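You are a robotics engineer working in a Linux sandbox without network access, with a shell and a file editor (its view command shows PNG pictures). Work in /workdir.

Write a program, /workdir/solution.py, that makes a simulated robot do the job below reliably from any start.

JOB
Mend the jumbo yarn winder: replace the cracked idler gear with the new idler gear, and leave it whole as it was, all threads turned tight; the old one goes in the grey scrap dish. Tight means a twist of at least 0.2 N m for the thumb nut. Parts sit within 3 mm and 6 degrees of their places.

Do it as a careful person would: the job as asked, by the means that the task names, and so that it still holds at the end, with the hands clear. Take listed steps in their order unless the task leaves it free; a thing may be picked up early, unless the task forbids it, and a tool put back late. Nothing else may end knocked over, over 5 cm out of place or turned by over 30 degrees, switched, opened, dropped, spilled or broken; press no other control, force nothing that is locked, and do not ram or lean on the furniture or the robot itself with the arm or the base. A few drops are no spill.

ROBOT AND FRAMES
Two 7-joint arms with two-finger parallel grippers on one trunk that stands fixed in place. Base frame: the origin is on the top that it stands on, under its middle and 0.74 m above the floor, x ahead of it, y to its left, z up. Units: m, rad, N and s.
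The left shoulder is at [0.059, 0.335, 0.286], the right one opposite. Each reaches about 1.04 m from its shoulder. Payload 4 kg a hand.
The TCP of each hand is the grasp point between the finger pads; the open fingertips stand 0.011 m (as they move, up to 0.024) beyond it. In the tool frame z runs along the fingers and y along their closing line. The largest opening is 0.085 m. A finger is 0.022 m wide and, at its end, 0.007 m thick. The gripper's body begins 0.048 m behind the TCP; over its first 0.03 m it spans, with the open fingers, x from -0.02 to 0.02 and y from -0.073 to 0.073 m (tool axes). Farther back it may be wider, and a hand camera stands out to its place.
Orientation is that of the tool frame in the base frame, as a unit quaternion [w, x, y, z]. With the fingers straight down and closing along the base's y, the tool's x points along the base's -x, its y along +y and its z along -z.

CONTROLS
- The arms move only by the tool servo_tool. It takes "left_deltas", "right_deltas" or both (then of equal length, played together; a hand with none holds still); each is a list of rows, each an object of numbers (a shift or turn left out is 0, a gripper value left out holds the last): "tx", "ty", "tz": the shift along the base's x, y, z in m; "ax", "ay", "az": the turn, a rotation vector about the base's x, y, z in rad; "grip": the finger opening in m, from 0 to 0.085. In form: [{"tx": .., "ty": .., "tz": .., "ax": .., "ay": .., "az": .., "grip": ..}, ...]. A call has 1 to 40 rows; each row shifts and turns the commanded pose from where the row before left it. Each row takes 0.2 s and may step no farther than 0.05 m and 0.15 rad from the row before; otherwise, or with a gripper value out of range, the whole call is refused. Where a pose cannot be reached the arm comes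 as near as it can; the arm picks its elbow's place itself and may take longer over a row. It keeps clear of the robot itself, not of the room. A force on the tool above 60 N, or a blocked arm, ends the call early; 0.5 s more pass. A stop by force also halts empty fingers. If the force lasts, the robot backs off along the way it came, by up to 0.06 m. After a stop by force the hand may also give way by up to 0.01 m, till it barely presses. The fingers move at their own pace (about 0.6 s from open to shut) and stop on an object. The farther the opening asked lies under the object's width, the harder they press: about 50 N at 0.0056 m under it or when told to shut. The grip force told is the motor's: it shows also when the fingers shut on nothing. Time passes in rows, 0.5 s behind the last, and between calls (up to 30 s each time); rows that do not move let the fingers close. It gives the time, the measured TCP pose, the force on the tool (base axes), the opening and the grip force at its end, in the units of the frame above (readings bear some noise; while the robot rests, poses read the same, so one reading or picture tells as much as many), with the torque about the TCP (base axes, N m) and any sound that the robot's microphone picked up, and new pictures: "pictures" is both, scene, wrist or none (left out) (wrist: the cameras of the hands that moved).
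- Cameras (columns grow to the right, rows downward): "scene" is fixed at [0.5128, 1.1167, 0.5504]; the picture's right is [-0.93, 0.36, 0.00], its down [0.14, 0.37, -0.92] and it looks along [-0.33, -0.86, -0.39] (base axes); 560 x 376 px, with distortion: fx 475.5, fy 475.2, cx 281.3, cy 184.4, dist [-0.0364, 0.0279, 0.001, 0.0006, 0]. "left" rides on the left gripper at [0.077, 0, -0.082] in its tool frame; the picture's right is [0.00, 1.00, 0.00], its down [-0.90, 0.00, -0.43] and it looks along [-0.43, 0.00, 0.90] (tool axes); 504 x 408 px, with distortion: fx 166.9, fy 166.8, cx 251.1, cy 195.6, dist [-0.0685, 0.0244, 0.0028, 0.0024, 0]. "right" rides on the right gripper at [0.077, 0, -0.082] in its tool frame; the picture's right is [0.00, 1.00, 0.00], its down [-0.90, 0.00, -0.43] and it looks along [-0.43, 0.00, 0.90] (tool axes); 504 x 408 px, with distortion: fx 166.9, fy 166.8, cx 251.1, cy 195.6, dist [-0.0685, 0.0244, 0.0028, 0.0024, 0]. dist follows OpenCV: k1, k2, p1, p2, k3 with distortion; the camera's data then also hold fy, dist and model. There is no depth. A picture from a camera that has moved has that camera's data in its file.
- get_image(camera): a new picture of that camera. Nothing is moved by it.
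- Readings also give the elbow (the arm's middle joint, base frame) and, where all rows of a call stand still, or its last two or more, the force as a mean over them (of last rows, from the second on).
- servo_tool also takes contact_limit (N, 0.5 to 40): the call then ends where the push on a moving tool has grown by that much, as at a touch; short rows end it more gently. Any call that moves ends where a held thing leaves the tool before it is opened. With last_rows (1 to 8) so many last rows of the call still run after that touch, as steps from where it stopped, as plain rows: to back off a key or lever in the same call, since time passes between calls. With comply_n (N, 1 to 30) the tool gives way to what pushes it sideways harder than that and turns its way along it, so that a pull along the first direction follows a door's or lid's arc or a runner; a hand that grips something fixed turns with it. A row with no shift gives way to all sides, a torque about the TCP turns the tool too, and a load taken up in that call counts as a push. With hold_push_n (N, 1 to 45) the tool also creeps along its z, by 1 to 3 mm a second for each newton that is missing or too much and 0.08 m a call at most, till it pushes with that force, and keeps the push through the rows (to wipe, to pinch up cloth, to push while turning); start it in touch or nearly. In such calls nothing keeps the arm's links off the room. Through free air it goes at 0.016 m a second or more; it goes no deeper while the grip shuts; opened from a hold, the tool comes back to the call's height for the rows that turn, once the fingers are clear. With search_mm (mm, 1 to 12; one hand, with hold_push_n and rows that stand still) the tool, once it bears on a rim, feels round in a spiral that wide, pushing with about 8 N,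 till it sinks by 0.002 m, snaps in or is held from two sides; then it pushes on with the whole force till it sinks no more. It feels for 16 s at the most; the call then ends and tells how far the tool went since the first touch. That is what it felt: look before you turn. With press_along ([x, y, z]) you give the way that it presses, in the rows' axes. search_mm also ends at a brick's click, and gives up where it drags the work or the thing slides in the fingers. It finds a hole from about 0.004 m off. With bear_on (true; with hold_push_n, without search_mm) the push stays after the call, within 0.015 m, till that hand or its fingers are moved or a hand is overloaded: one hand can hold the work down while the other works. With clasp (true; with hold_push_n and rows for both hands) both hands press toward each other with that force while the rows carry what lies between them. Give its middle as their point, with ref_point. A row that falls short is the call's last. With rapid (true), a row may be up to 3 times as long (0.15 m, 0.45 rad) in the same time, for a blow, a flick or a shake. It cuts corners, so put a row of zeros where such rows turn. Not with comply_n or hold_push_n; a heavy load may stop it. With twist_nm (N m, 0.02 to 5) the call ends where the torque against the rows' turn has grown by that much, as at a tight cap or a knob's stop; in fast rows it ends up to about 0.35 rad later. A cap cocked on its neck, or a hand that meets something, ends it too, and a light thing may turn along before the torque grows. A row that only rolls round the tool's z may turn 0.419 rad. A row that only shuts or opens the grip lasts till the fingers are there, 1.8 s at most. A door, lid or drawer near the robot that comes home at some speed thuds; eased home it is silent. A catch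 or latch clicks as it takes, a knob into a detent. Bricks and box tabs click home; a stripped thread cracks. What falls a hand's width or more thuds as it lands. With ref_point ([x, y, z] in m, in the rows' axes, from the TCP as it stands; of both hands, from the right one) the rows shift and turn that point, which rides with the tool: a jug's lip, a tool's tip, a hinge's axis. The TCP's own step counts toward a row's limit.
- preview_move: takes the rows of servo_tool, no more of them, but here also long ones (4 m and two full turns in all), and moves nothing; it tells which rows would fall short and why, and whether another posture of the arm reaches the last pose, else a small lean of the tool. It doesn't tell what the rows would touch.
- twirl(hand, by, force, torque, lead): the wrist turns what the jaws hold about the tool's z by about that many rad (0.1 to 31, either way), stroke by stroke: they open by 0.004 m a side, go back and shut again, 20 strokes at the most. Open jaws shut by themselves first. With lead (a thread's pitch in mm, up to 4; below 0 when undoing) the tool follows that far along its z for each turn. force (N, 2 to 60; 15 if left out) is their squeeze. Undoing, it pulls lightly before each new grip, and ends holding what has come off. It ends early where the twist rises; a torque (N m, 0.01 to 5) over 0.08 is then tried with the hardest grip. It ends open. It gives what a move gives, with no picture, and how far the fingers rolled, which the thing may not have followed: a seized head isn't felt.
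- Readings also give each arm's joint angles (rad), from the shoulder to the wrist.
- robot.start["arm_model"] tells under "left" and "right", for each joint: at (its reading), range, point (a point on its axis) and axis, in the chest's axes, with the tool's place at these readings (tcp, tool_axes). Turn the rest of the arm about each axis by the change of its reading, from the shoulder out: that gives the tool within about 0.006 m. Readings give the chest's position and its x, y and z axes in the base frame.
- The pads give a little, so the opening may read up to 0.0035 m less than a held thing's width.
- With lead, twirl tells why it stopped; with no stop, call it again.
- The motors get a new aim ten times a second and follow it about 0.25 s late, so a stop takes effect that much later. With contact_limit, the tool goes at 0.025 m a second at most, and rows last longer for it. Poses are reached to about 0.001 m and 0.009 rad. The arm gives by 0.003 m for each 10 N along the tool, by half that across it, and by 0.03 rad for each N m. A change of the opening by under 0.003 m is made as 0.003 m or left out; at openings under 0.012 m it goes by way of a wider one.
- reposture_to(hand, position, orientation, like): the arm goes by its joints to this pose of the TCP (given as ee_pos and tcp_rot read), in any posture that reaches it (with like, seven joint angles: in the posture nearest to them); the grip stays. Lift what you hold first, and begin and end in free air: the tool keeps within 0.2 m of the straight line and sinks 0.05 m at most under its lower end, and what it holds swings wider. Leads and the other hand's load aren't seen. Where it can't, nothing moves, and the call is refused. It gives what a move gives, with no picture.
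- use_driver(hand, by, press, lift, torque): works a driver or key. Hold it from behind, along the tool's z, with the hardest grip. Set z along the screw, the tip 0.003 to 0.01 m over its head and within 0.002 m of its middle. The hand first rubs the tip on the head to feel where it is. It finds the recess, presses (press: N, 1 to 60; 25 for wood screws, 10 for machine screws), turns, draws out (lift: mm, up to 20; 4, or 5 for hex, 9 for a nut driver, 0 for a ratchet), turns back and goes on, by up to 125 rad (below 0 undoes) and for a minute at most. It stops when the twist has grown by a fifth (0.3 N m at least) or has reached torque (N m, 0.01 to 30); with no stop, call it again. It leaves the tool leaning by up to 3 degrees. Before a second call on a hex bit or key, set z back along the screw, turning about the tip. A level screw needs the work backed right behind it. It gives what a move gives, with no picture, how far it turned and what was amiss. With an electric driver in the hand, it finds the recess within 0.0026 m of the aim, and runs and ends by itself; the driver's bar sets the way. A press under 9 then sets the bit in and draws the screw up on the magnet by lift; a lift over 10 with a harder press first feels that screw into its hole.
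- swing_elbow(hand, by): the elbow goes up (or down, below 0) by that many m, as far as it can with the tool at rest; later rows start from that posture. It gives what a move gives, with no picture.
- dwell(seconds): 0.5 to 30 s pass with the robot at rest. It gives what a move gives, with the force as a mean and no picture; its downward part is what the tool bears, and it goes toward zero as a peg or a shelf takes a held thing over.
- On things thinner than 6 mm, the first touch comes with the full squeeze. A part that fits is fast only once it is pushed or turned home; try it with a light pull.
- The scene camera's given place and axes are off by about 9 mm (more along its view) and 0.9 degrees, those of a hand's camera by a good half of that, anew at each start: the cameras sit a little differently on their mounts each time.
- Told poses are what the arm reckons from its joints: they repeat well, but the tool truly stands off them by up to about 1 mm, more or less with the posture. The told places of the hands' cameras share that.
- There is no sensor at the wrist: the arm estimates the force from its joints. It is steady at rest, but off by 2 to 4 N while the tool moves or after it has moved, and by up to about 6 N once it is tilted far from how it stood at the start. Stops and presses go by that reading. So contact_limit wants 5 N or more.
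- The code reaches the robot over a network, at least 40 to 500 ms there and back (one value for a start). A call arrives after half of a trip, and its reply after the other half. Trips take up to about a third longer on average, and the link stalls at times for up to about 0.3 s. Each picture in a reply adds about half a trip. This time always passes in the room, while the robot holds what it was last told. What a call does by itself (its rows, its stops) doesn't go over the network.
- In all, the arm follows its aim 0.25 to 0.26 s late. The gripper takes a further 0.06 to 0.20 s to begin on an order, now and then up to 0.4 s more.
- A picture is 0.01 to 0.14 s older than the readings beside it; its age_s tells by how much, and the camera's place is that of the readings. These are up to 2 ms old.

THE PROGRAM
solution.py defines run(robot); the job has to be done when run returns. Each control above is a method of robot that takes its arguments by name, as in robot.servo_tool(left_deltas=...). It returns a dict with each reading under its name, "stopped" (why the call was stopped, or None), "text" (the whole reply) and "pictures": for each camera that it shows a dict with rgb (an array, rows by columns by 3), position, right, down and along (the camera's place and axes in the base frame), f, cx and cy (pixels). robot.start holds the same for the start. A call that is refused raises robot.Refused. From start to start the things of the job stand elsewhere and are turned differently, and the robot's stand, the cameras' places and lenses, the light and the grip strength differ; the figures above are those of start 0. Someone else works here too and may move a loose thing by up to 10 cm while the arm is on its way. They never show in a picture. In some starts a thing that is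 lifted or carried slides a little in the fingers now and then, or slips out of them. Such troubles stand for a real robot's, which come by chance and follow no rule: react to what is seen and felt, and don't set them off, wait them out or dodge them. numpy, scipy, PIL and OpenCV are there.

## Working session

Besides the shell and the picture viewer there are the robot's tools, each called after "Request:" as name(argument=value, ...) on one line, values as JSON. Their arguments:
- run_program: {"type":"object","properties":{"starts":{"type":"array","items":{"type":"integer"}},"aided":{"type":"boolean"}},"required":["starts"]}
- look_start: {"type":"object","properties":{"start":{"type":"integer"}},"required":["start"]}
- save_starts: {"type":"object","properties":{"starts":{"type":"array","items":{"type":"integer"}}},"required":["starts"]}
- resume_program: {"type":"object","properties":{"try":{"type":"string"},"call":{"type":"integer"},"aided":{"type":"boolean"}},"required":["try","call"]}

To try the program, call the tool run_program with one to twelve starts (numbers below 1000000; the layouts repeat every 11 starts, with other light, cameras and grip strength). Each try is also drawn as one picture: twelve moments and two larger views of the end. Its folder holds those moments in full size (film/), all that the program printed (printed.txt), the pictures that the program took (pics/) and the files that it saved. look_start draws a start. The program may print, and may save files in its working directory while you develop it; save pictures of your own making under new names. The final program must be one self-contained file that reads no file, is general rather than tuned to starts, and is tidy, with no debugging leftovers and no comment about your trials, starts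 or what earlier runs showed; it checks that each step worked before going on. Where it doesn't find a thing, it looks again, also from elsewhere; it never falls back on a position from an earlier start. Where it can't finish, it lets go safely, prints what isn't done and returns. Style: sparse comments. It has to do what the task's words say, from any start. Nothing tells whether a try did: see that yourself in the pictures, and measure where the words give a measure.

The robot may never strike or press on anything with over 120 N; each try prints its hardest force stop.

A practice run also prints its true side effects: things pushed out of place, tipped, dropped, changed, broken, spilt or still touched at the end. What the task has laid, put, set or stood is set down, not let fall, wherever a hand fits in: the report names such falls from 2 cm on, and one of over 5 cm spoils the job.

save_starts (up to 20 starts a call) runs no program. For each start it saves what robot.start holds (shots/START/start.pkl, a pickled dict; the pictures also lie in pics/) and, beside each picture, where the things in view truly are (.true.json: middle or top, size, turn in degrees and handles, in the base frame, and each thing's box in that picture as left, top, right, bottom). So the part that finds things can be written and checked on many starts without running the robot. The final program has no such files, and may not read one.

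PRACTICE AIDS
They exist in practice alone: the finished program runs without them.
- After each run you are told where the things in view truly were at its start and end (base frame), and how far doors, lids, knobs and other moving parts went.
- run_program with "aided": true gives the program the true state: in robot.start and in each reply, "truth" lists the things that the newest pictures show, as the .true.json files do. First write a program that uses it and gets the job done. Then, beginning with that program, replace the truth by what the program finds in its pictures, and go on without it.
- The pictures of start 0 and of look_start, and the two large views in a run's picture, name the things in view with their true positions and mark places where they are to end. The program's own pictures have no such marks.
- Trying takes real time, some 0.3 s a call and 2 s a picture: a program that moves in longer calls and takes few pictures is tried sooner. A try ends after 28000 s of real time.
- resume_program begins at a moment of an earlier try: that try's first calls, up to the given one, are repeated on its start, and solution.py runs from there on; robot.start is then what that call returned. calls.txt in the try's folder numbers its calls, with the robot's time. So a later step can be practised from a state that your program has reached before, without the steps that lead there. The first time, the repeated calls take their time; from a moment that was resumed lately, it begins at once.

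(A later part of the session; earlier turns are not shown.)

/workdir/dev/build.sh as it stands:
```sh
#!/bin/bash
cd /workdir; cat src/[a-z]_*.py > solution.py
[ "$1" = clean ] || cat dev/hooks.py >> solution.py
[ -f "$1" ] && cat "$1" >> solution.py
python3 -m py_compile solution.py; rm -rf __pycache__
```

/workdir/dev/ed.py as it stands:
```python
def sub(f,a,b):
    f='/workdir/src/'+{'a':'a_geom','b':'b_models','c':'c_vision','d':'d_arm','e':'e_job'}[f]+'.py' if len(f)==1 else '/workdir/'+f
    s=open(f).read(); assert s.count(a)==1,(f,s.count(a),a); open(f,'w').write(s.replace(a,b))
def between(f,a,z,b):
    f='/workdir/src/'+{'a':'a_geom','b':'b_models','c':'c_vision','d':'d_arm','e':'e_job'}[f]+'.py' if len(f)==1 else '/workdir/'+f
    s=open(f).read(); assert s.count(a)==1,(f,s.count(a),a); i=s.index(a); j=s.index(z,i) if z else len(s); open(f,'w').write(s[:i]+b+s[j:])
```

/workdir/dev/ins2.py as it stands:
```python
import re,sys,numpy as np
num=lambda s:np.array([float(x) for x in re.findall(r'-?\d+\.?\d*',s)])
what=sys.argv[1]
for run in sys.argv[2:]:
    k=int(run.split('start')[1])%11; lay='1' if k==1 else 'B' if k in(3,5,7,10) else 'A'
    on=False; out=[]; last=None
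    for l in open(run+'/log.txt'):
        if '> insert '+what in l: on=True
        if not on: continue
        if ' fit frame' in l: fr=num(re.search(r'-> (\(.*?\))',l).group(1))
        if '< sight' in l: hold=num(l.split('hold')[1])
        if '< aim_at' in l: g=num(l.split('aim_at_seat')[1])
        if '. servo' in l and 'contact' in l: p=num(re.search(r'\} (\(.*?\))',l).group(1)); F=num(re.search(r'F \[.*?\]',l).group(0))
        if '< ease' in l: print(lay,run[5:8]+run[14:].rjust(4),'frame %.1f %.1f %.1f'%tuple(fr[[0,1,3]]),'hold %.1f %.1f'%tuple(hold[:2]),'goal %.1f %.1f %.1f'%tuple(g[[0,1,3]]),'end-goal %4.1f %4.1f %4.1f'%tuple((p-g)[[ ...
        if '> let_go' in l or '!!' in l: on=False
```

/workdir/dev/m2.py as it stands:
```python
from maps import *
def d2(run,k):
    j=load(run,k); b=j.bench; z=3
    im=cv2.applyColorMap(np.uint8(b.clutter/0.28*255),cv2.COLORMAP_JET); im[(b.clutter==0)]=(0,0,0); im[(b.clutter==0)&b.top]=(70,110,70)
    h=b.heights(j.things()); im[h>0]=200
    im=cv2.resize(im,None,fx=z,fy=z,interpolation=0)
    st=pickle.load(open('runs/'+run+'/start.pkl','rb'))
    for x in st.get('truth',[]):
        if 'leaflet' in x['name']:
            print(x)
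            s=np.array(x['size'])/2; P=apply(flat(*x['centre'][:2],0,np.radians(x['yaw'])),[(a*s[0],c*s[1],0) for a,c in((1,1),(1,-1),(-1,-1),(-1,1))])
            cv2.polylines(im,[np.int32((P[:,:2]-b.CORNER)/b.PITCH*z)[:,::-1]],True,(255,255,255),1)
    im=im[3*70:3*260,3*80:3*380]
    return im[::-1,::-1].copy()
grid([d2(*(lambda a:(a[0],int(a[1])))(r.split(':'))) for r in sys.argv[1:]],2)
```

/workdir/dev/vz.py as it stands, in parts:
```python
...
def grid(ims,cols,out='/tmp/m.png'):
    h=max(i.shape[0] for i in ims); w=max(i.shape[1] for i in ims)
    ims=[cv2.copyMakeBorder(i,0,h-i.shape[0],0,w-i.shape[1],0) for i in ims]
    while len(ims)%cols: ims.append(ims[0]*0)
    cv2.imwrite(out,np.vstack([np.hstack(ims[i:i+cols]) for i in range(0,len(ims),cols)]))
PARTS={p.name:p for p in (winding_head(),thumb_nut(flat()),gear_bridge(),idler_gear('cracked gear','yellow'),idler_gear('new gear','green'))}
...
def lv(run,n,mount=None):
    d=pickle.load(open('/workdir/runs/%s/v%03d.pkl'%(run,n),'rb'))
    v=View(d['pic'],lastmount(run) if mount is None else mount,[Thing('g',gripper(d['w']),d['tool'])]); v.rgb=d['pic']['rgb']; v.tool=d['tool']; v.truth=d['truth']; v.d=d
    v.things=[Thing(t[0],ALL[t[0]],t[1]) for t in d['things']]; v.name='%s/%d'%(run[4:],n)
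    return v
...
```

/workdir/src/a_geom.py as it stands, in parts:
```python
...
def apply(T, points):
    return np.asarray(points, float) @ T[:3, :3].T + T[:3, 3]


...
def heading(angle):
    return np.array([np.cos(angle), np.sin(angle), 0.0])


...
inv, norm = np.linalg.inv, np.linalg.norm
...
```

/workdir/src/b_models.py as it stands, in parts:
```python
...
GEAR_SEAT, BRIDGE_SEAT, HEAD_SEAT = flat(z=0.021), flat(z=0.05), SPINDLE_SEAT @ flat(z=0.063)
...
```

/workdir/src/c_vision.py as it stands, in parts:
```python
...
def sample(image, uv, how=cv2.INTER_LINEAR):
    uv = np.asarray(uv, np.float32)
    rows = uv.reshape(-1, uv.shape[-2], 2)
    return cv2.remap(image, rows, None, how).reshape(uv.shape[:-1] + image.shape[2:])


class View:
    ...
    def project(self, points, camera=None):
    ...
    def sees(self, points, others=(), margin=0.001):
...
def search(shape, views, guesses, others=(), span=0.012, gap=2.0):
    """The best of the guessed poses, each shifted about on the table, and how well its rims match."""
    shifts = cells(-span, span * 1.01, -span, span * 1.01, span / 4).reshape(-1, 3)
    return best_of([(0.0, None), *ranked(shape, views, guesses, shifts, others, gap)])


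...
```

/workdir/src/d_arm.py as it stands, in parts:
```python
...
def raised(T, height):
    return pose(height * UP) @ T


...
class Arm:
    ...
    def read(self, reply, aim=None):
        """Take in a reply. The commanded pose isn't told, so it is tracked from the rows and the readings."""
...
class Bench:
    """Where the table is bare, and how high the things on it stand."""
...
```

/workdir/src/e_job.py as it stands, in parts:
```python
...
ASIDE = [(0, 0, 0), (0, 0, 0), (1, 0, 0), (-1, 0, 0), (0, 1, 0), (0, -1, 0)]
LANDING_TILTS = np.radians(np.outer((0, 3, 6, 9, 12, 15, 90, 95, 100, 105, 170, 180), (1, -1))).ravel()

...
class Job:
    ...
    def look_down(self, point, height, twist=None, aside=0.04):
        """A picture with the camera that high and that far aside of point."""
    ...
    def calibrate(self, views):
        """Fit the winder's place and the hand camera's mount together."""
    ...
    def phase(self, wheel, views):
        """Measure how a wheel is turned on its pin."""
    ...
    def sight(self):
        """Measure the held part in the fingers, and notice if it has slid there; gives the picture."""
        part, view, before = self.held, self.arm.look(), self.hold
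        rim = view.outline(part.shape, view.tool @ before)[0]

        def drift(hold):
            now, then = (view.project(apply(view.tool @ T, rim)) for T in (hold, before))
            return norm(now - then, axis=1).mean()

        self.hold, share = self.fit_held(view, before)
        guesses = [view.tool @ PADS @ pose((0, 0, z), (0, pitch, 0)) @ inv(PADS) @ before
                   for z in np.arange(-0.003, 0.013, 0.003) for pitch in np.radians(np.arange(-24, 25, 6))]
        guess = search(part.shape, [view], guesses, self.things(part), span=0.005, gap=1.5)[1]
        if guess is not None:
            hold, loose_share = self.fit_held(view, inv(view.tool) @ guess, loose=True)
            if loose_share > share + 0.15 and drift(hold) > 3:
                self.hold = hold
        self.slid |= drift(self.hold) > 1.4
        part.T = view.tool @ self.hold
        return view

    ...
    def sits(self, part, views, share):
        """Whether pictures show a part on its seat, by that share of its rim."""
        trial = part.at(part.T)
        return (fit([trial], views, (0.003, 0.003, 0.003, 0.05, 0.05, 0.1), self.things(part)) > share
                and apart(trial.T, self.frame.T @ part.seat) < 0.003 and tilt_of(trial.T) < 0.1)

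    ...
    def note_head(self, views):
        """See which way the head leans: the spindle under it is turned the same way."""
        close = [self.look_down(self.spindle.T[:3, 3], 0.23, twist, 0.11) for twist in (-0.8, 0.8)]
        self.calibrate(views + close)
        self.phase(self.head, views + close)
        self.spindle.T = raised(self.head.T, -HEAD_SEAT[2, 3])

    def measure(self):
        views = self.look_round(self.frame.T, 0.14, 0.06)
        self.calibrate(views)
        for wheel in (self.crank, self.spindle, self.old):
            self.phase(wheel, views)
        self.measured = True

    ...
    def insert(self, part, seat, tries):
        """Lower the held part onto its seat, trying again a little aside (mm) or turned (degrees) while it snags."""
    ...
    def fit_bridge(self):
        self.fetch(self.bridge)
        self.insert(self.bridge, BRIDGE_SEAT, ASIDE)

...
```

```bash
cd /workdir && cat > dev/_e.py <<'E'
from ed import *
between('e',"        close = [self.look_down(self.spindle.T[:3, 3], 0.23","    def measure(self)","""        for twist in (0.8, 2.3, 1.5):
            views = views + [self.look_down(self.spindle.T[:3, 3], 0.23, side * twist, 0.11) for side in (-1, 1)]
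            self.calibrate(views)
            self.phase(self.head, views)
            if self.sits(self.head, views, 0.45):
                break
        self.spindle.T = raised(self.head.T, -HEAD_SEAT[2, 3])

""")
sub('e',"self.slid |= drift(self.hold) > 1.4","self.slid |= drift(self.hold) > 1.4 or abs(self.arm.opening - self.width) > 0.00025")
sub('e',"LANDING_TILTS =","SPIRAL = [0.45 * np.sqrt(k) * heading(2.4 * k) for k in (0, 0, *range(2, 14))]\nLANDING_TILTS =")
sub('e',"self.insert(self.bridge, BRIDGE_SEAT, ASIDE)","self.insert(self.bridge, BRIDGE_SEAT, SPIRAL)")
E
dev/py dev/_e.py; cat > /tmp/op2.py <<'E'
import re,sys,collections
for run in sys.argv[1:]:
    w=0;out=[]
    for l in open(run+'/log.txt'):
        m=re.search(r' w(\d+\.\d) g',l)
        if m: w=float(m.group(1))
        if '> take_hold' in l: w0=w; name=' '.join(l.split()[4:6]); k=0
        if '> aim_at_seat' in l:
            k+=1
            if k>1: out.append('%s%d:%.1f'%(name[:2],k,w-w0))
    if out: print(run[5:],*out)
E
python3 /tmp/op2.py runs/0[34]*
```

```text
Traceback (most recent call last):
  File "/tmp/op2.py", line 4, in <module>
    for l in open(run+'/log.txt'):
             ~~~~^^^^^^^^^^^^^^^^
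FileNotFoundError: [Errno 2] No such file or directory: 'runs/030_start102/log.txt'
```

```bash
cd /workdir; grep -n "SPIRAL\|0.00025\|0.8, 2.3, 1.5" src/e_job.py; python3 /tmp/op2.py runs/03[27]* runs/04[02]*
```

```text
10:SPIRAL = [0.45 * np.sqrt(k) * heading(2.4 * k) for k in (0, 0, *range(2, 14))]
360:        self.slid |= drift(self.hold) > 1.4 or abs(self.arm.opening - self.width) > 0.00025
564:        for twist in (0.8, 2.3, 1.5):
680:        self.insert(self.bridge, BRIDGE_SEAT, SPIRAL)
037_start200 wi2:0.0 wi3:0.0 wi4:0.0 wi5:-0.8 wi6:-0.8 wi7:-0.8 wi8:-0.8 wi9:-0.8 wi2:0.0 wi3:0.0 wi4:0.0 wi5:0.0 wi6:0.0 wi7:0.0 wi8:0.0 wi9:0.0
037_start216 ge2:0.0
040_start211 ge2:0.0
040_start311 ge2:0.0
042_start401 ge2:0.0 ge3:0.0 ge4:0.0 ge5:0.0 ge6:0.0 ge2:0.0 ge3:0.0 ge4:0.0 ge5:0.0
042_start404 wi2:-0.8 wi3:-0.8 wi4:-0.8 wi5:-0.8 wi6:-0.8 wi7:-0.8 wi8:-0.8 wi9:-0.8 wi2:-0.4 wi3:-1.2 wi4:-1.2 wi5:-1.2 wi6:-1.2 wi7:-1.2 wi8:-1.2 wi9:-1.2
042_start406 ge2:0.0 ge3:0.0 ge4:0.0 ge5:0.0
```

```bash
cd /workdir && dev/build.sh; cp -r src dev/src_043; df -h . | tail -1
```

```text
/dev/vda        252G  6.8G   75G   9% /
```

Request:
run_program(starts=[407,404,412,413,414,415,416,417,418,419,420,421], aided=true)

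```text
start 407: the program ran to its end; ended at 1039 s after 477 calls; force stops 0; side effects: none; picture: runs/043_start407/film.png
truly, at the start (base frame, m): crank wheel middle [0.22, 0.45, 0.054], turned 90.0 degrees; spindle gear middle [0.22, 0.583, 0.05], turned 108.0 degrees; idler gear middle [0.165, 0.298, 0.014], turned -140.0 degrees; gear bridge middle [0.22, 0.561, 0.055], turned 90.0 degrees; winding head middle [0.22, 0.584, 0.125], turned 108.0 degrees; axle cap middle [0.22, 0.45, 0.051], turned 90.0 degrees; thumb nut middle [0.27, 0.537, 0.068], turned 90.0 degrees; thumb nut middle [0.17, 0.537, 0.068], turned 90.0 degrees; cracked idler gear middle [0.218, 0.537, 0.035], turned 90.0 degrees; grey scrap dish top [0.22, 0.16, 0.003], turned 90.0 degrees
truly, at the end (base frame, m): crank wheel middle [0.22, 0.45, 0.054], turned 90.0 degrees; spindle gear middle [0.22, 0.583, 0.05], turned 107.0 degrees; idler gear middle [0.22, 0.536, 0.035], turned 145.0 degrees; gear bridge middle [0.22, 0.561, 0.055], turned 90.0 degrees; winding head middle [0.22, 0.584, 0.125], turned 106.0 degrees; axle cap middle [0.22, 0.45, 0.051], turned 90.0 degrees; thumb nut middle [0.27, 0.537, 0.068], turned 176.0 degrees; cracked idler gear middle [0.218, 0.16, 0.018], turned 77.0 degrees; grey scrap dish top [0.22, 0.16, 0.003], turned 90.0 degrees; grey scrap dish middle [0.22, 0.16, 0.011], turned 90.0 degrees; folded orange t-shirt middle [0.204, -0.143, 0.052], turned 90.0 degrees; folded orange t-shirt middle [0.202, -0.15, 0.031], turned 91.0 degrees; folded orange t-shirt middle [0.214, -0.144, 0.01], turned 89.0 degrees; winder leaflet middle [-0.19, 0.371, 0.133], turned 86.0 degrees
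t 1037.2 looks 69

start 404: the program ran to its end; ended at 1132 s after 526 calls; force stops 0; side effects: none; picture: runs/043_start404/film.png
truly, at the start (base frame, m): crank wheel middle [0.22, 0.45, 0.054], turned 90.0 degrees; spindle gear middle [0.22, 0.583, 0.05], turned 108.0 degrees; idler gear middle [0.166, 0.276, 0.014], turned -75.0 degrees; gear bridge middle [0.22, 0.561, 0.055], turned 90.0 degrees; winding head middle [0.22, 0.584, 0.125], turned 108.0 degrees; axle cap middle [0.22, 0.45, 0.051], turned 90.0 degrees; thumb nut middle [0.27, 0.537, 0.068], turned 90.0 degrees; thumb nut middle [0.17, 0.537, 0.068], turned 90.0 degrees; cracked idler gear middle [0.218, 0.537, 0.035], turned 90.0 degrees; grey scrap dish top [0.22, 0.16, 0.003], turned 90.0 degrees
truly, at the end (base frame, m): crank wheel middle [0.22, 0.45, 0.054], turned 90.0 degrees; idler gear middle [0.22, 0.536, 0.035], turned -159.0 degrees; gear bridge middle [0.22, 0.561, 0.055], turned 90.0 degrees; winding head middle [0.22, 0.584, 0.125], turned 107.0 degrees; axle cap middle [0.22, 0.45, 0.051], turned 90.0 degrees; thumb nut middle [0.27, 0.537, 0.068], turned -121.0 degrees; thumb nut middle [0.17, 0.537, 0.068], turned 27.0 degrees; cracked idler gear middle [0.22, 0.16, 0.018], turned 76.0 degrees; grey scrap dish top [0.22, 0.16, 0.003], turned 90.0 degrees; grey scrap dish middle [0.22, 0.16, 0.011], turned 90.0 degrees; folded orange t-shirt middle [0.204, -0.143, 0.052], turned 90.0 degrees; folded orange t-shirt middle [0.202, -0.15, 0.031], turned 91.0 degrees; folded orange t-shirt middle [0.214, -0.144, 0.01], turned 89.0 degrees
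t 1129.9 looks 89

start 412: the program ran to its end; ended at 1162 s after 516 calls; force stops 0; side effects: none; picture: runs/043_start412/film.png
truly, at the start (base frame, m): crank wheel middle [0.47, 0.1, 0.054], turned 90.0 degrees; spindle gear middle [0.47, 0.233, 0.05], turned 108.0 degrees; idler gear middle [0.422, -0.06, 0.014], turned 81.0 degrees; gear bridge middle [0.47, 0.211, 0.055], turned 90.0 degrees; winding head middle [0.47, 0.234, 0.125], turned 108.0 degrees; axle cap middle [0.47, 0.1, 0.051], turned 90.0 degrees; thumb nut middle [0.52, 0.187, 0.068], turned 90.0 degrees; thumb nut middle [0.42, 0.187, 0.068], turned 90.0 degrees; cracked idler gear middle [0.468, 0.187, 0.035], turned 90.0 degrees; grey scrap dish top [0.47, -0.19, 0.003], turned 90.0 degrees; winder leaflet middle [0.199, -0.017, 0.133], turned 102.0 degrees; grey scrap dish middle [0.47, -0.19, 0.011], turned 90.0 degrees
truly, at the end (base frame, m): crank wheel middle [0.47, 0.1, 0.054], turned 90.0 degrees; idler gear middle [0.471, 0.187, 0.035], turned 35.0 degrees; gear bridge middle [0.47, 0.211, 0.055], turned 90.0 degrees; winding head middle [0.47, 0.234, 0.125], turned 106.0 degrees; axle cap middle [0.47, 0.1, 0.051], turned 90.0 degrees; thumb nut middle [0.52, 0.187, 0.068], turned -161.0 degrees; thumb nut middle [0.42, 0.187, 0.068], turned -145.0 degrees; cracked idler gear middle [0.468, -0.188, 0.018], turned 75.0 degrees; grey scrap dish top [0.47, -0.19, 0.003], turned 90.0 degrees; grey scrap dish middle [0.47, -0.19, 0.011], turned 90.0 degrees; winder leaflet middle [0.199, -0.017, 0.133], turned 102.0 degrees; folded orange t-shirt middle [0.454, -0.493, 0.052], turned 90.0 degrees; folded orange t-shirt middle [0.452, -0.5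, 0.031], turned 91.0 degrees; folded orange t-shirt middle [0.464, -0.494, 0.01], turned 89.0 degrees
t 1161.4 looks 89

start 413: the program ran to its end; ended at 1337 s after 626 calls; force stops 0; side effects: none; picture: runs/043_start413/film.png
truly, at the start (base frame, m): crank wheel middle [0.22, 0.45, 0.054], turned 90.0 degrees; idler gear middle [0.306, 0.287, 0.014], turned 43.0 degrees; gear bridge middle [0.22, 0.561, 0.055], turned 90.0 degrees; winding head middle [0.22, 0.584, 0.125], turned 108.0 degrees; axle cap middle [0.22, 0.45, 0.051], turned 90.0 degrees; thumb nut middle [0.27, 0.537, 0.068], turned 90.0 degrees; thumb nut middle [0.17, 0.537, 0.068], turned 90.0 degrees; cracked idler gear middle [0.218, 0.537, 0.035], turned 90.0 degrees; grey scrap dish top [0.172, 0.227, 0.003], turned -93.0 degrees; folded orange t-shirt middle [0.204, -0.143, 0.052], turned 90.0 degrees
truly, at the end (base frame, m): crank wheel middle [0.22, 0.45, 0.054], turned 90.0 degrees; idler gear middle [0.219, 0.537, 0.035], turned 174.0 degrees; gear bridge middle [0.22, 0.561, 0.055], turned 90.0 degrees; winding head middle [0.219, 0.584, 0.125], turned 107.0 degrees; axle cap middle [0.22, 0.45, 0.051], turned 90.0 degrees; thumb nut middle [0.27, 0.537, 0.068], turned 166.0 degrees; thumb nut middle [0.17, 0.537, 0.068], turned 32.0 degrees; cracked idler gear middle [0.174, 0.227, 0.018], turned 82.0 degrees; grey scrap dish top [0.172, 0.227, 0.003], turned -93.0 degrees; grey scrap dish middle [0.172, 0.227, 0.011], turned -93.0 degrees; winder leaflet middle [-0.159, 0.457, 0.133], turned 81.0 degrees; folded orange t-shirt middle [0.204, -0.143, 0.052], turned 90.0 degrees; folded orange t-shirt middle [0.202, -0.15, 0.031], turned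 91.0 degrees; folded orange t-shirt middle [0.214, -0.144, 0.01], turned 89.0 degrees
t 1335.5 looks 117

start 414: the program ran to its end; ended at 822 s after 413 calls; force stops 0; side effects: none; picture: runs/043_start414/film.png
truly, at the start (base frame, m): crank wheel middle [0.47, 0.1, 0.054], turned 90.0 degrees; spindle gear middle [0.47, 0.233, 0.05], turned 108.0 degrees; idler gear middle [0.493, -0.068, 0.014], turned 147.0 degrees; gear bridge middle [0.47, 0.211, 0.055], turned 90.0 degrees; winding head middle [0.47, 0.234, 0.125], turned 108.0 degrees; axle cap middle [0.47, 0.1, 0.051], turned 90.0 degrees; thumb nut middle [0.52, 0.187, 0.068], turned 90.0 degrees; thumb nut middle [0.42, 0.187, 0.068], turned 90.0 degrees; cracked idler gear middle [0.468, 0.187, 0.035], turned 90.0 degrees; grey scrap dish top [0.47, -0.19, 0.003], turned 90.0 degrees; winder leaflet middle [0.187, 0.025, 0.133], turned 98.0 degrees; grey scrap dish middle [0.47, -0.19, 0.011], turned 90.0 degrees
truly, at the end (base frame, m): crank wheel middle [0.47, 0.1, 0.054], turned 90.0 degrees; spindle gear middle [0.47, 0.233, 0.05], turned 109.0 degrees; idler gear middle [0.47, 0.187, 0.035], turned 90.0 degrees; gear bridge middle [0.47, 0.211, 0.055], turned 90.0 degrees; winding head middle [0.47, 0.234, 0.125], turned 109.0 degrees; thumb nut middle [0.52, 0.187, 0.068], turned 177.0 degrees; cracked idler gear middle [0.469, -0.189, 0.018], turned 71.0 degrees; grey scrap dish top [0.47, -0.19, 0.003], turned 90.0 degrees; grey scrap dish middle [0.47, -0.19, 0.011], turned 90.0 degrees; winder leaflet middle [0.187, 0.025, 0.133], turned 98.0 degrees; folded orange t-shirt middle [0.454, -0.493, 0.052], turned 90.0 degrees; folded orange t-shirt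 middle [0.452, -0.5, 0.031], turned 91.0 degrees; folded orange t-shirt middle [0.464, -0.494, 0.01], turned 89.0 degrees
t 821.4 looks 58

start 415: the program ran to its end; ended at 1004 s after 460 calls; force stops 0; side effects: none; picture: runs/043_start415/film.png
truly, at the start (base frame, m): crank wheel middle [0.22, 0.45, 0.054], turned 90.0 degrees; spindle gear middle [0.22, 0.583, 0.05], turned 108.0 degrees; idler gear middle [0.165, 0.276, 0.014], turned -75.0 degrees; gear bridge middle [0.22, 0.561, 0.055], turned 90.0 degrees; winding head middle [0.22, 0.584, 0.125], turned 108.0 degrees; axle cap middle [0.22, 0.45, 0.051], turned 90.0 degrees; thumb nut middle [0.27, 0.537, 0.068], turned 90.0 degrees; thumb nut middle [0.17, 0.537, 0.068], turned 90.0 degrees; cracked idler gear middle [0.218, 0.537, 0.035], turned 90.0 degrees; grey scrap dish top [0.22, 0.16, 0.003], turned 90.0 degrees; grey scrap dish middle [0.22, 0.16, 0.011], turned 90.0 degrees; folded orange t-shirt middle [0.204, -0.143, 0.052], turned 90.0 degrees; folded orange t-shirt middle [0.202, -0.15, 0.031], turned 91.0 degrees; folded orange t-shirt middle [0.214, -0.144, 0.01], turned 89.0 degrees
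truly, at the end (base frame, m): crank wheel middle [0.22, 0.45, 0.054], turned 90.0 degrees; spindle gear middle [0.22, 0.583, 0.05], turned 107.0 degrees; idler gear middle [0.22, 0.537, 0.035], turned -159.0 degrees; gear bridge middle [0.22, 0.561, 0.055], turned 90.0 degrees; winding head middle [0.219, 0.584, 0.125], turned 107.0 degrees; axle cap middle [0.22, 0.45, 0.051], turned 90.0 degrees; thumb nut middle [0.27, 0.537, 0.068], turned -147.0 degrees; cracked idler gear middle [0.219, 0.161, 0.018], turned 75.0 degrees; grey scrap dish top [0.22, 0.16, 0.003], turned 90.0 degrees; grey scrap dish middle [0.22, 0.16, 0.011], turned 90.0 degrees; folded orange t-shirt middle [0.204, -0.143, 0.052], turned 90.0 degrees; folded orange t-shirt middle [0.202, -0.15, 0.031], turned 91.0 degrees; folded orange t-shirt middle [0.214, -0.144, 0.01], turned 89.0 degrees
t 1004.2 looks 63

start 416: the program ran to its end; ended at 474 s after 226 calls; force stops 0; side effects: none; picture: runs/043_start416/film.png
truly, at the start (base frame, m): crank wheel middle [0.22, 0.45, 0.054], turned 90.0 degrees; spindle gear middle [0.22, 0.583, 0.05], turned 108.0 degrees; idler gear middle [0.291, 0.29, 0.014], turned -136.0 degrees; gear bridge middle [0.22, 0.561, 0.055], turned 90.0 degrees; winding head middle [0.22, 0.584, 0.125], turned 108.0 degrees; axle cap middle [0.22, 0.45, 0.051], turned 90.0 degrees; thumb nut middle [0.27, 0.537, 0.068], turned 90.0 degrees; thumb nut middle [0.17, 0.537, 0.068], turned 90.0 degrees; cracked idler gear middle [0.218, 0.537, 0.035], turned 90.0 degrees; grey scrap dish top [0.22, 0.16, 0.003], turned 90.0 degrees
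truly, at the end (base frame, m): crank wheel middle [0.22, 0.45, 0.054], turned 90.0 degrees; spindle gear middle [0.22, 0.583, 0.05], turned 108.0 degrees; idler gear middle [0.22, 0.537, 0.035], turned 146.0 degrees; gear bridge middle [0.352, 0.053, 0.005], turned 113.0 degrees; winding head middle [0.243, 0.759, 0.062], turned 130.0 degrees; axle cap middle [0.22, 0.45, 0.051], turned 90.0 degrees; cracked idler gear middle [0.219, 0.161, 0.018], turned 76.0 degrees; grey scrap dish top [0.22, 0.16, 0.003], turned 90.0 degrees
Stopped because the hand does not get at the gear bridge. Not done: put back the gear bridge; put back a thumb nut; put back a thumb nut; tighten a thumb nut; tighten a thumb nut; put back the winding head; check the result
t 473.9 looks 40

start 417: the program ran to its end; ended at 1165 s after 534 calls; force stops 0; side effects: none; picture: runs/043_start417/film.png
truly, at the start (base frame, m): crank wheel middle [0.47, 0.1, 0.054], turned 90.0 degrees; spindle gear middle [0.47, 0.233, 0.05], turned 108.0 degrees; idler gear middle [0.363, -0.069, 0.014], turned -135.0 degrees; gear bridge middle [0.47, 0.211, 0.055], turned 90.0 degrees; winding head middle [0.47, 0.234, 0.125], turned 108.0 degrees; axle cap middle [0.47, 0.1, 0.051], turned 90.0 degrees; thumb nut middle [0.52, 0.187, 0.068], turned 90.0 degrees; thumb nut middle [0.42, 0.187, 0.068], turned 90.0 degrees; cracked idler gear middle [0.468, 0.187, 0.035], turned 90.0 degrees; grey scrap dish top [0.47, -0.19, 0.003], turned 90.0 degrees; winder leaflet middle [0.177, -0.051, 0.133], turned 85.0 degrees
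truly, at the end (base frame, m): crank wheel middle [0.47, 0.1, 0.054], turned 90.0 degrees; idler gear middle [0.47, 0.187, 0.035], turned -159.0 degrees; gear bridge middle [0.47, 0.211, 0.055], turned 90.0 degrees; winding head middle [0.47, 0.234, 0.125], turned 107.0 degrees; axle cap middle [0.47, 0.1, 0.051], turned 90.0 degrees; thumb nut middle [0.52, 0.187, 0.068], turned -113.0 degrees; thumb nut middle [0.42, 0.187, 0.068], turned -163.0 degrees; cracked idler gear middle [0.469, -0.187, 0.018], turned 71.0 degrees; grey scrap dish top [0.47, -0.19, 0.003], turned 90.0 degrees; grey scrap dish middle [0.47, -0.19, 0.011], turned 90.0 degrees; winder leaflet middle [0.177, -0.051, 0.133], turned 85.0 degrees; folded orange t-shirt middle [0.454, -0.493, 0.052], turned 90.0 degrees; folded orange t-shirt middle [0.452, -0.5, 0.031], turned 91.0 degrees; folded orange t-shirt middle [0.464, -0.494, 0.01], turned 89.0 degrees
t 1163.1 looks 88

start 418: the program ran to its end; ended at 958 s after 456 calls; force stops 0; side effects: none; picture: runs/043_start418/film.png
truly, at the start (base frame, m): crank wheel middle [0.22, 0.45, 0.054], turned 90.0 degrees; spindle gear middle [0.22, 0.583, 0.05], turned 108.0 degrees; idler gear middle [0.165, 0.298, 0.014], turned -140.0 degrees; gear bridge middle [0.22, 0.561, 0.055], turned 90.0 degrees; winding head middle [0.22, 0.584, 0.125], turned 108.0 degrees; axle cap middle [0.22, 0.45, 0.051], turned 90.0 degrees; thumb nut middle [0.27, 0.537, 0.068], turned 90.0 degrees; thumb nut middle [0.17, 0.537, 0.068], turned 90.0 degrees; cracked idler gear middle [0.218, 0.537, 0.035], turned 90.0 degrees; grey scrap dish top [0.22, 0.16, 0.003], turned 90.0 degrees
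truly, at the end (base frame, m): crank wheel middle [0.22, 0.45, 0.054], turned 90.0 degrees; spindle gear middle [0.22, 0.583, 0.05], turned 108.0 degrees; idler gear middle [0.219, 0.537, 0.035], turned 146.0 degrees; gear bridge middle [0.22, 0.561, 0.055], turned 90.0 degrees; winding head middle [0.22, 0.584, 0.125], turned 107.0 degrees; axle cap middle [0.22, 0.45, 0.051], turned 90.0 degrees; thumb nut middle [0.27, 0.537, 0.068], turned 124.0 degrees; thumb nut middle [0.17, 0.537, 0.068], turned -151.0 degrees; cracked idler gear middle [0.219, 0.164, 0.018], turned 77.0 degrees; grey scrap dish top [0.22, 0.16, 0.003], turned 90.0 degrees; grey scrap dish middle [0.22, 0.16, 0.011], turned 90.0 degrees; folded orange t-shirt middle [0.204, -0.143, 0.052], turned 90.0 degrees; folded orange t-shirt middle [0.202, -0.15, 0.031], turned 91.0 degrees; folded orange t-shirt middle [0.214, -0.144, 0.01], turned 89.0 degrees; winder leaflet middle [-0.19, 0.371, 0.133], turned 86.0 degrees
t 956.4 looks 68

start 419: the program ran to its end; ended at 1015 s after 453 calls; force stops 0; side effects: none; picture: runs/043_start419/film.png
truly, at the start (base frame, m): crank wheel middle [0.198, -0.368, 0.054], turned -45.0 degrees; spindle gear middle [0.292, -0.462, 0.05], turned -27.0 degrees; idler gear middle [0.43, -0.353, 0.014], turned 147.0 degrees; gear bridge middle [0.277, -0.446, 0.055], turned -45.0 degrees; winding head middle [0.293, -0.462, 0.125], turned -27.0 degrees; axle cap middle [0.198, -0.368, 0.051], turned -45.0 degrees; thumb nut middle [0.224, -0.464, 0.068], turned -45.0 degrees; thumb nut middle [0.295, -0.393, 0.068], turned -45.0 degrees; cracked idler gear middle [0.261, -0.428, 0.035], turned -45.0 degrees; grey scrap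 dish top [0.11, -0.169, 0.003], turned 128.0 degrees; winder leaflet middle [0.379, 0.018, 0.133], turned -38.0 degrees
truly, at the end (base frame, m): crank wheel middle [0.198, -0.368, 0.054], turned -45.0 degrees; spindle gear middle [0.292, -0.462, 0.05], turned -26.0 degrees; idler gear middle [0.259, -0.429, 0.035], turned 93.0 degrees; gear bridge middle [0.277, -0.446, 0.055], turned -45.0 degrees; winding head middle [0.293, -0.462, 0.125], turned -26.0 degrees; axle cap middle [0.198, -0.368, 0.051], turned -45.0 degrees; thumb nut middle [0.224, -0.464, 0.068], turned 100.0 degrees; thumb nut middle [0.295, -0.393, 0.068], turned 48.0 degrees; cracked idler gear middle [0.112, -0.168, 0.018], turned 55.0 degrees; grey scrap dish top [0.11, -0.169, 0.003], turned 128.0 degrees; grey scrap dish middle [0.11, -0.169, 0.011], turned 128.0 degrees; winder leaflet middle [0.379, 0.018, 0.133], turned -38.0 degrees
t 1015.2 looks 69

start 420: the program ran to its end; ended at 976 s after 453 calls; force stops 0; side effects: none; picture: runs/043_start420/film.png
truly, at the start (base frame, m): crank wheel middle [0.22, 0.45, 0.054], turned 90.0 degrees; spindle gear middle [0.22, 0.583, 0.05], turned 108.0 degrees; idler gear middle [0.332, 0.287, 0.014], turned -119.0 degrees; gear bridge middle [0.22, 0.561, 0.055], turned 90.0 degrees; winding head middle [0.22, 0.584, 0.125], turned 108.0 degrees; axle cap middle [0.22, 0.45, 0.051], turned 90.0 degrees; thumb nut middle [0.27, 0.537, 0.068], turned 90.0 degrees; thumb nut middle [0.17, 0.537, 0.068], turned 90.0 degrees; cracked idler gear middle [0.218, 0.537, 0.035], turned 90.0 degrees; grey scrap dish top [0.202, 0.264, 0.003], turned 173.0 degrees
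truly, at the end (base frame, m): crank wheel middle [0.22, 0.45, 0.054], turned 90.0 degrees; idler gear middle [0.22, 0.537, 0.035], turned 173.0 degrees; gear bridge middle [0.22, 0.561, 0.055], turned 90.0 degrees; winding head middle [0.22, 0.584, 0.125], turned 108.0 degrees; axle cap middle [0.22, 0.45, 0.051], turned 90.0 degrees; thumb nut middle [0.27, 0.537, 0.068], turned 96.0 degrees; thumb nut middle [0.17, 0.537, 0.068], turned -132.0 degrees; cracked idler gear middle [0.207, 0.27, 0.018], turned 103.0 degrees; grey scrap dish top [0.202, 0.264, 0.003], turned 173.0 degrees; grey scrap dish middle [0.202, 0.264, 0.011], turned 173.0 degrees; winder leaflet middle [-0.139, 0.387, 0.133], turned 95.0 degrees; folded orange t-shirt middle [0.204, -0.143, 0.052], turned 90.0 degrees
t 974.3 looks 68

start 421: the program ran to its end; ended at 1132 s after 500 calls; force stops 0; side effects: none; picture: runs/043_start421/film.png
truly, at the start (base frame, m): crank wheel middle [0.47, 0.1, 0.054], turned 90.0 degrees; spindle gear middle [0.47, 0.233, 0.05], turned 108.0 degrees; idler gear middle [0.353, -0.029, 0.014], turned 66.0 degrees; gear bridge middle [0.47, 0.211, 0.055], turned 90.0 degrees; winding head middle [0.47, 0.234, 0.125], turned 108.0 degrees; axle cap middle [0.47, 0.1, 0.051], turned 90.0 degrees; thumb nut middle [0.52, 0.187, 0.068], turned 90.0 degrees; thumb nut middle [0.42, 0.187, 0.068], turned 90.0 degrees; cracked idler gear middle [0.468, 0.187, 0.035], turned 90.0 degrees; grey scrap dish top [0.47, -0.19, 0.003], turned 90.0 degrees; winder leaflet middle [0.159, -0.019, 0.133], turned 90.0 degrees
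truly, at the end (base frame, m): crank wheel middle [0.47, 0.1, 0.054], turned 90.0 degrees; spindle gear middle [0.47, 0.233, 0.05], turned 108.0 degrees; idler gear middle [0.471, 0.187, 0.035], turned 35.0 degrees; gear bridge middle [0.471, 0.211, 0.055], turned 90.0 degrees; winding head middle [0.47, 0.234, 0.125], turned 108.0 degrees; axle cap middle [0.47, 0.1, 0.051], turned 90.0 degrees; thumb nut middle [0.52, 0.187, 0.068], turned -140.0 degrees; cracked idler gear middle [0.469, -0.189, 0.018], turned 71.0 degrees; grey scrap dish top [0.47, -0.19, 0.003], turned 90.0 degrees; grey scrap dish middle [0.47, -0.19, 0.011], turned 90.0 degrees; winder leaflet middle [0.159, -0.019, 0.133], turned 90.0 degrees; folded orange t-shirt middle [0.454, -0.493, 0.052], turned 90.0 degrees; folded orange t-shirt middle [0.452, -0.5, 0.031], turned 91.0 degrees; folded orange t-shirt middle [0.464, -0.494, 0.01], turned 89.0 degrees
t 1129.3 looks 86
```

```bash
cd /workdir; dev/py dev/rec2.py runs/043* | cut -c1-500; python3 dev/ins2.py 'gear bridge' runs/043* | grep -B1 -A1 snag; grep "# step\|OFF gear\|< free_spot\|> spot" runs/043_start416/log.txt | cut -c1-150; dev/py dev/m2.py 043_start416:5 043_start416:9
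```

```text
== 043_start404 
  c28 SLIP (276.2 700.4 118.3 y-69.9 t0.5) | c29!! gets_to Anew() | plan L15 P101 W32 >88 | c69!! park Anew() | plan L45 P62 W32 >3 | c274!! fetch Anew() | slid | c330!! aim_at_seat Anew() | slid
== 043_start407 
  c94 SLIP (250.8 762.6 41.3 y146.9 t0.1) | c95!! gets_to Anew() | slid | c218!! fetch Anew()
== 043_start412 
  c179 SLIP (507.3 -81.5 67.9 y-104.1 t0.3) | c180!! gets_to Anew() | 
  c213 SLIP (492.3 -106.5 72.8 y-55.7 t0.1) | c214!! gets_to Anew() | c447!! confirm Anew()
== 043_start413 
  c161 SLIP (219.9 568.4 109.1 y-90.2 t0.0) | c162!! ease Anew() | slid | c227!! aim_at_seat Anew() | slid | 
  c248 SLIP (173.9 778.5 52.2 y33.8 t0.1) | c249!! gets_to Anew() | 
  c322 SLIP (319.2 678.5 57.6 y-174.5 t0.4) | c323!! gets_to Anew() | 
  c409 SLIP (97.6 677.1 86.4 y-163.6 t0.2) | c410!! gets_to Anew() | plan L40 P140 W27 >105 | slid | c451!! park Anew() | plan L10 P36 W27 >0
== 043_start414 
== 043_start415 c202!! fetch Anew()
== 043_start416 slid | slid | slid | slid | c224!! plan_rescue Hemmed('the hand does not get at the gear bridge') | make_way gear bridge  | c224!! plan_rescue Hemmed('the hand does not get at the gear bridge') | make_way gear bridge  | c224!! plan_rescue Hemmed('the hand does not get at the gear bridge') | make_way gear bridge  | c224!! make_way Hemmed('the hand does not get at the gear bridge')
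== 043_start417 slid | 
  c237 SLIP (524.9 344.7 58.8 y133.8 t0.3) | c238!! gets_to Anew() | 
  c442 SLIP (381.4 245.0 173.5 y-81.0 t0.4) | c443!! gets_to Anew()
== 043_start418 c201!! fetch Anew() | slid | c312!! aim_at_seat Anew() | slid
== 043_start419 c219!! confirm Anew()
== 043_start420 c238!! confirm Anew()
== 043_start421 
  c28 SLIP (381.3 246.3 174.0 y-71.2 t0.2) | c29!! gets_to Anew() | plan L15 P30 W32 >0 | c252!! confirm Anew() | slid | c453!! aim_at_seat Anew() | slid
   0.0 c0   # step 0 call 0
  28.0 c12     > spot new gear [v0,v1,v2,v3] [0.213  0.5406 0.    ] 0.6 
  28.0 c12     > spot scrap dish [v0,v1,v2,v3] [0.213  0.5406 0.    ] 0.6 
  45.3 c18   # step 1 call 18
  63.0 c27       < free_spot (72.2 582.1 -0.5 y129.1 t0.0) 
  67.1 c29       < free_spot (67.3 712.2 -0.5 y131.0 t0.0) 
  71.2 c31       < free_spot (242.4 757.2 -0.5 y132.0 t0.0) 
  83.3 c38   # step 2 call 38
 102.1 c50   # step 3 call 50
 209.8 c96       < free_spot (135.1 779.8 0.0 y120.4 t0.0) 
 224.4 c104   # step 4 call 104
 332.6 c150       < free_spot (69.8 810.1 0.0 y-25.5 t0.0) 
 349.3 c159   # step 5 call 159
 365.2 c168       < free_spot (368.2 844.5 -0.3 y102.0 t0.0) 
 372.9 c172         # OFF gear bridge held [-0.6  0.3 -1. ] tool [-0.5  0.5  1. ] tilt 5 believed 0 v24
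 372.9 c172       < free_spot (364.5 589.8 -0.3 y107.1 t0.0) 
 379.2 c175       < free_spot (365.8 450.2 -0.3 y111.8 t0.0) 
 383.4 c177       < free_spot (361.1 30.4 -0.3 y113.3 t0.0) 
 398.9 c185   # step 6 call 185
 422.1 c198       > spot scrap dish [v32] [2.197e-01 1.606e-01 1.000e-04] 0.15 
 430.2 c203       > spot scrap dish [v33] [0.22   0.16   0.0003] 0.15 
 430.2 c204   # step 7 call 204
 469.4 c224   # step 8 call 224
 469.4 c224   # step 9 call 224
 469.4 c224   # step 10 call 224
```

View /tmp/m.png

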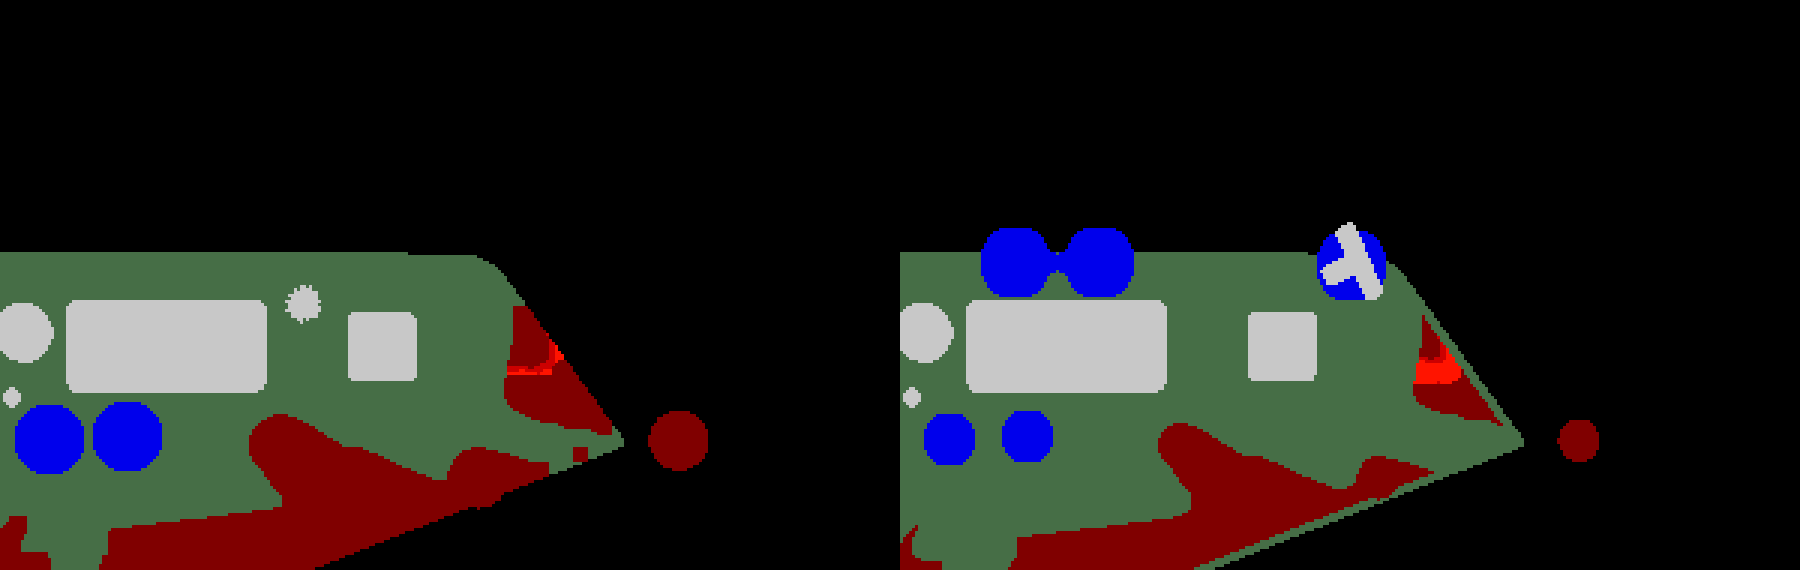

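```bash
cd /workdir && cat > dev/t1.py <<'E'
from maps import *
run='043_start416'; ims=[]
for n in (8,9,10):
    v=lv(run,n); ims.append(np.vstack([v.rgb[...,::-1],np.dstack([np.uint8(v.paint['table']*255)]*3)])[:,60:-60])
grid(ims,3)
E
dev/py dev/t1.py; for r in runs/04[023]* runs/03[27]*; do echo -n "${r#runs/}:$(( $(grep -c '< free_spot' $r/log.txt) - $(grep -c '> park' $r/log.txt) )) "; done | sed 's/_start/_/g' | tr ' ' '\n' | grep -v ':0' | tr '\n' ' '
```

```text
042_408:4 043_416:5 037_37:1 
```

View /tmp/m.png

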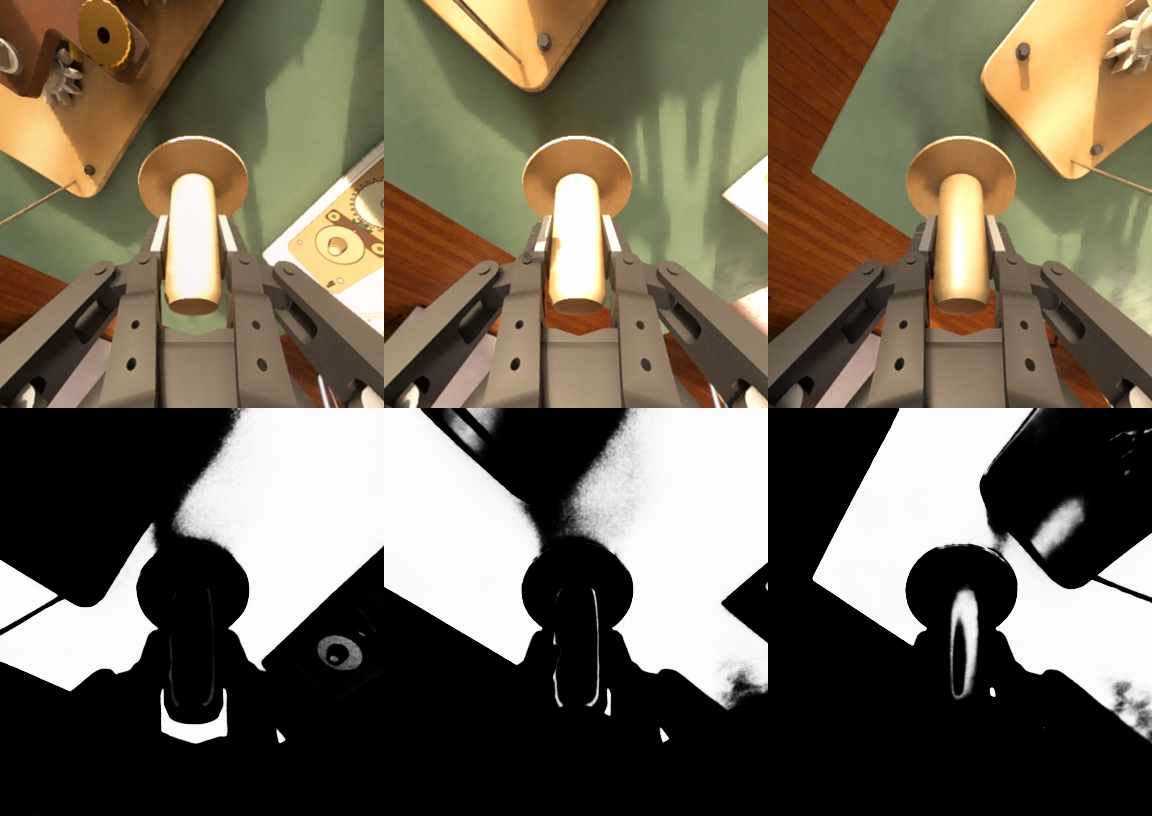

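```bash
cd /workdir && cat > dev/t1.py <<'E'
from maps import *
import re
b=Bench([np.zeros(3)])
for run in sys.argv[1:]:
    run=run[5:]; txt=open('runs/'+run+'/log.txt').read()
    for m in re.finditer(r'< free_spot \((\S+) (\S+).*?> sight.*?look (\d+)',txt,re.S):
        if '!!' in m.group(0): continue
        v=lv(run,int(m.group(3))); part=PARTS[v.d['held']]; T=v.tool@v.d['hold']; spot=apply(T,part.middle)*(1,1,0); r=min(part.radius,.065)+.01
        P=b.grid[norm(b.grid-spot,axis=-1)<r]; P=P[v.sees(P,v.things)]
        if not len(P): continue
        uv=v.project(P); t=sample(v.paint['table'],uv); tone=sample(v.tone,uv)
        if (t<.2).sum()>8: print(run,m.group(3),v.d['held'],len(P),(t<.2).sum(),np.percentile(tone[t<.2],[10,50,90],axis=0).T.round(2).tolist(), (np.abs(tone[:,0]+.15)>.2).sum())
E
dev/py dev/t1.py runs/043* runs/042* runs/040* runs/037_start37
```

```text
043_start416 8 winding head 44 18 [[0.01, 0.05, 0.09], [-0.52, -0.44, -0.37], [4.06, 4.24, 4.48]] 10
043_start416 9 winding head 44 21 [[0.01, 0.02, 0.07], [-0.43, -0.4, -0.37], [4.35, 4.41, 4.48]] 7
043_start416 24 gear bridge 238 129 [[0.55, 0.69, 0.73], [-1.35, -1.12, -0.69], [3.98, 4.12, 4.28]] 129
043_start416 25 gear bridge 223 102 [[0.67, 0.71, 0.76], [-1.36, -1.11, -0.93], [3.64, 3.85, 4.01]] 106
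043_start416 26 gear bridge 223 112 [[0.67, 0.71, 0.76], [-1.4, -1.15, -0.94], [3.68, 3.88, 4.15]] 112
043_start416 27 gear bridge 238 112 [[0.65, 0.71, 0.76], [-1.39, -1.12, -0.84], [3.93, 4.03, 4.25]] 113
043_start419 22 gear bridge 296 11 [[0.01, 0.01, 0.03], [-0.25, -0.24, -0.23], [5.02, 5.08, 5.21]] 0
043_start420 8 winding head 43 11 [[-0.01, 0.04, 0.06], [-0.49, -0.43, -0.4], [3.77, 3.87, 4.21]] 4
042_start405 8 winding head 55 15 [[0.01, 0.04, 0.11], [-0.47, -0.43, -0.36], [4.25, 4.35, 4.57]] 6
042_start408 22 gear bridge 305 25 [[0.03, 0.04, 0.06], [-0.3, -0.26, -0.24], [4.67, 4.83, 5.02]] 10
042_start408 23 gear bridge 297 17 [[0.01, 0.02, 0.02], [-0.3, -0.29, -0.29], [5.16, 5.26, 5.34]] 0
042_start408 40 gear bridge 312 29 [[0.0, 0.03, 0.06], [-0.41, -0.29, -0.26], [4.12, 4.93, 5.14]] 9
042_start408 41 gear bridge 314 19 [[0.01, 0.03, 0.06], [-0.31, -0.28, -0.26], [4.87, 5.0, 5.38]] 4
042_start408 42 gear bridge 309 13 [[0.01, 0.02, 0.03], [-0.31, -0.29, -0.28], [5.07, 5.21, 5.35]] 0
040_start211 15 thumb nut 38 17 [[-0.21, -0.2, -0.17], [-0.1, -0.09, -0.08], [5.26, 5.29, 5.41]] 0
037_start37 10 winding head 59 31 [[0.02, 0.07, 0.18], [-0.57, -0.44, -0.35], [3.73, 3.82, 4.01]] 19
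```

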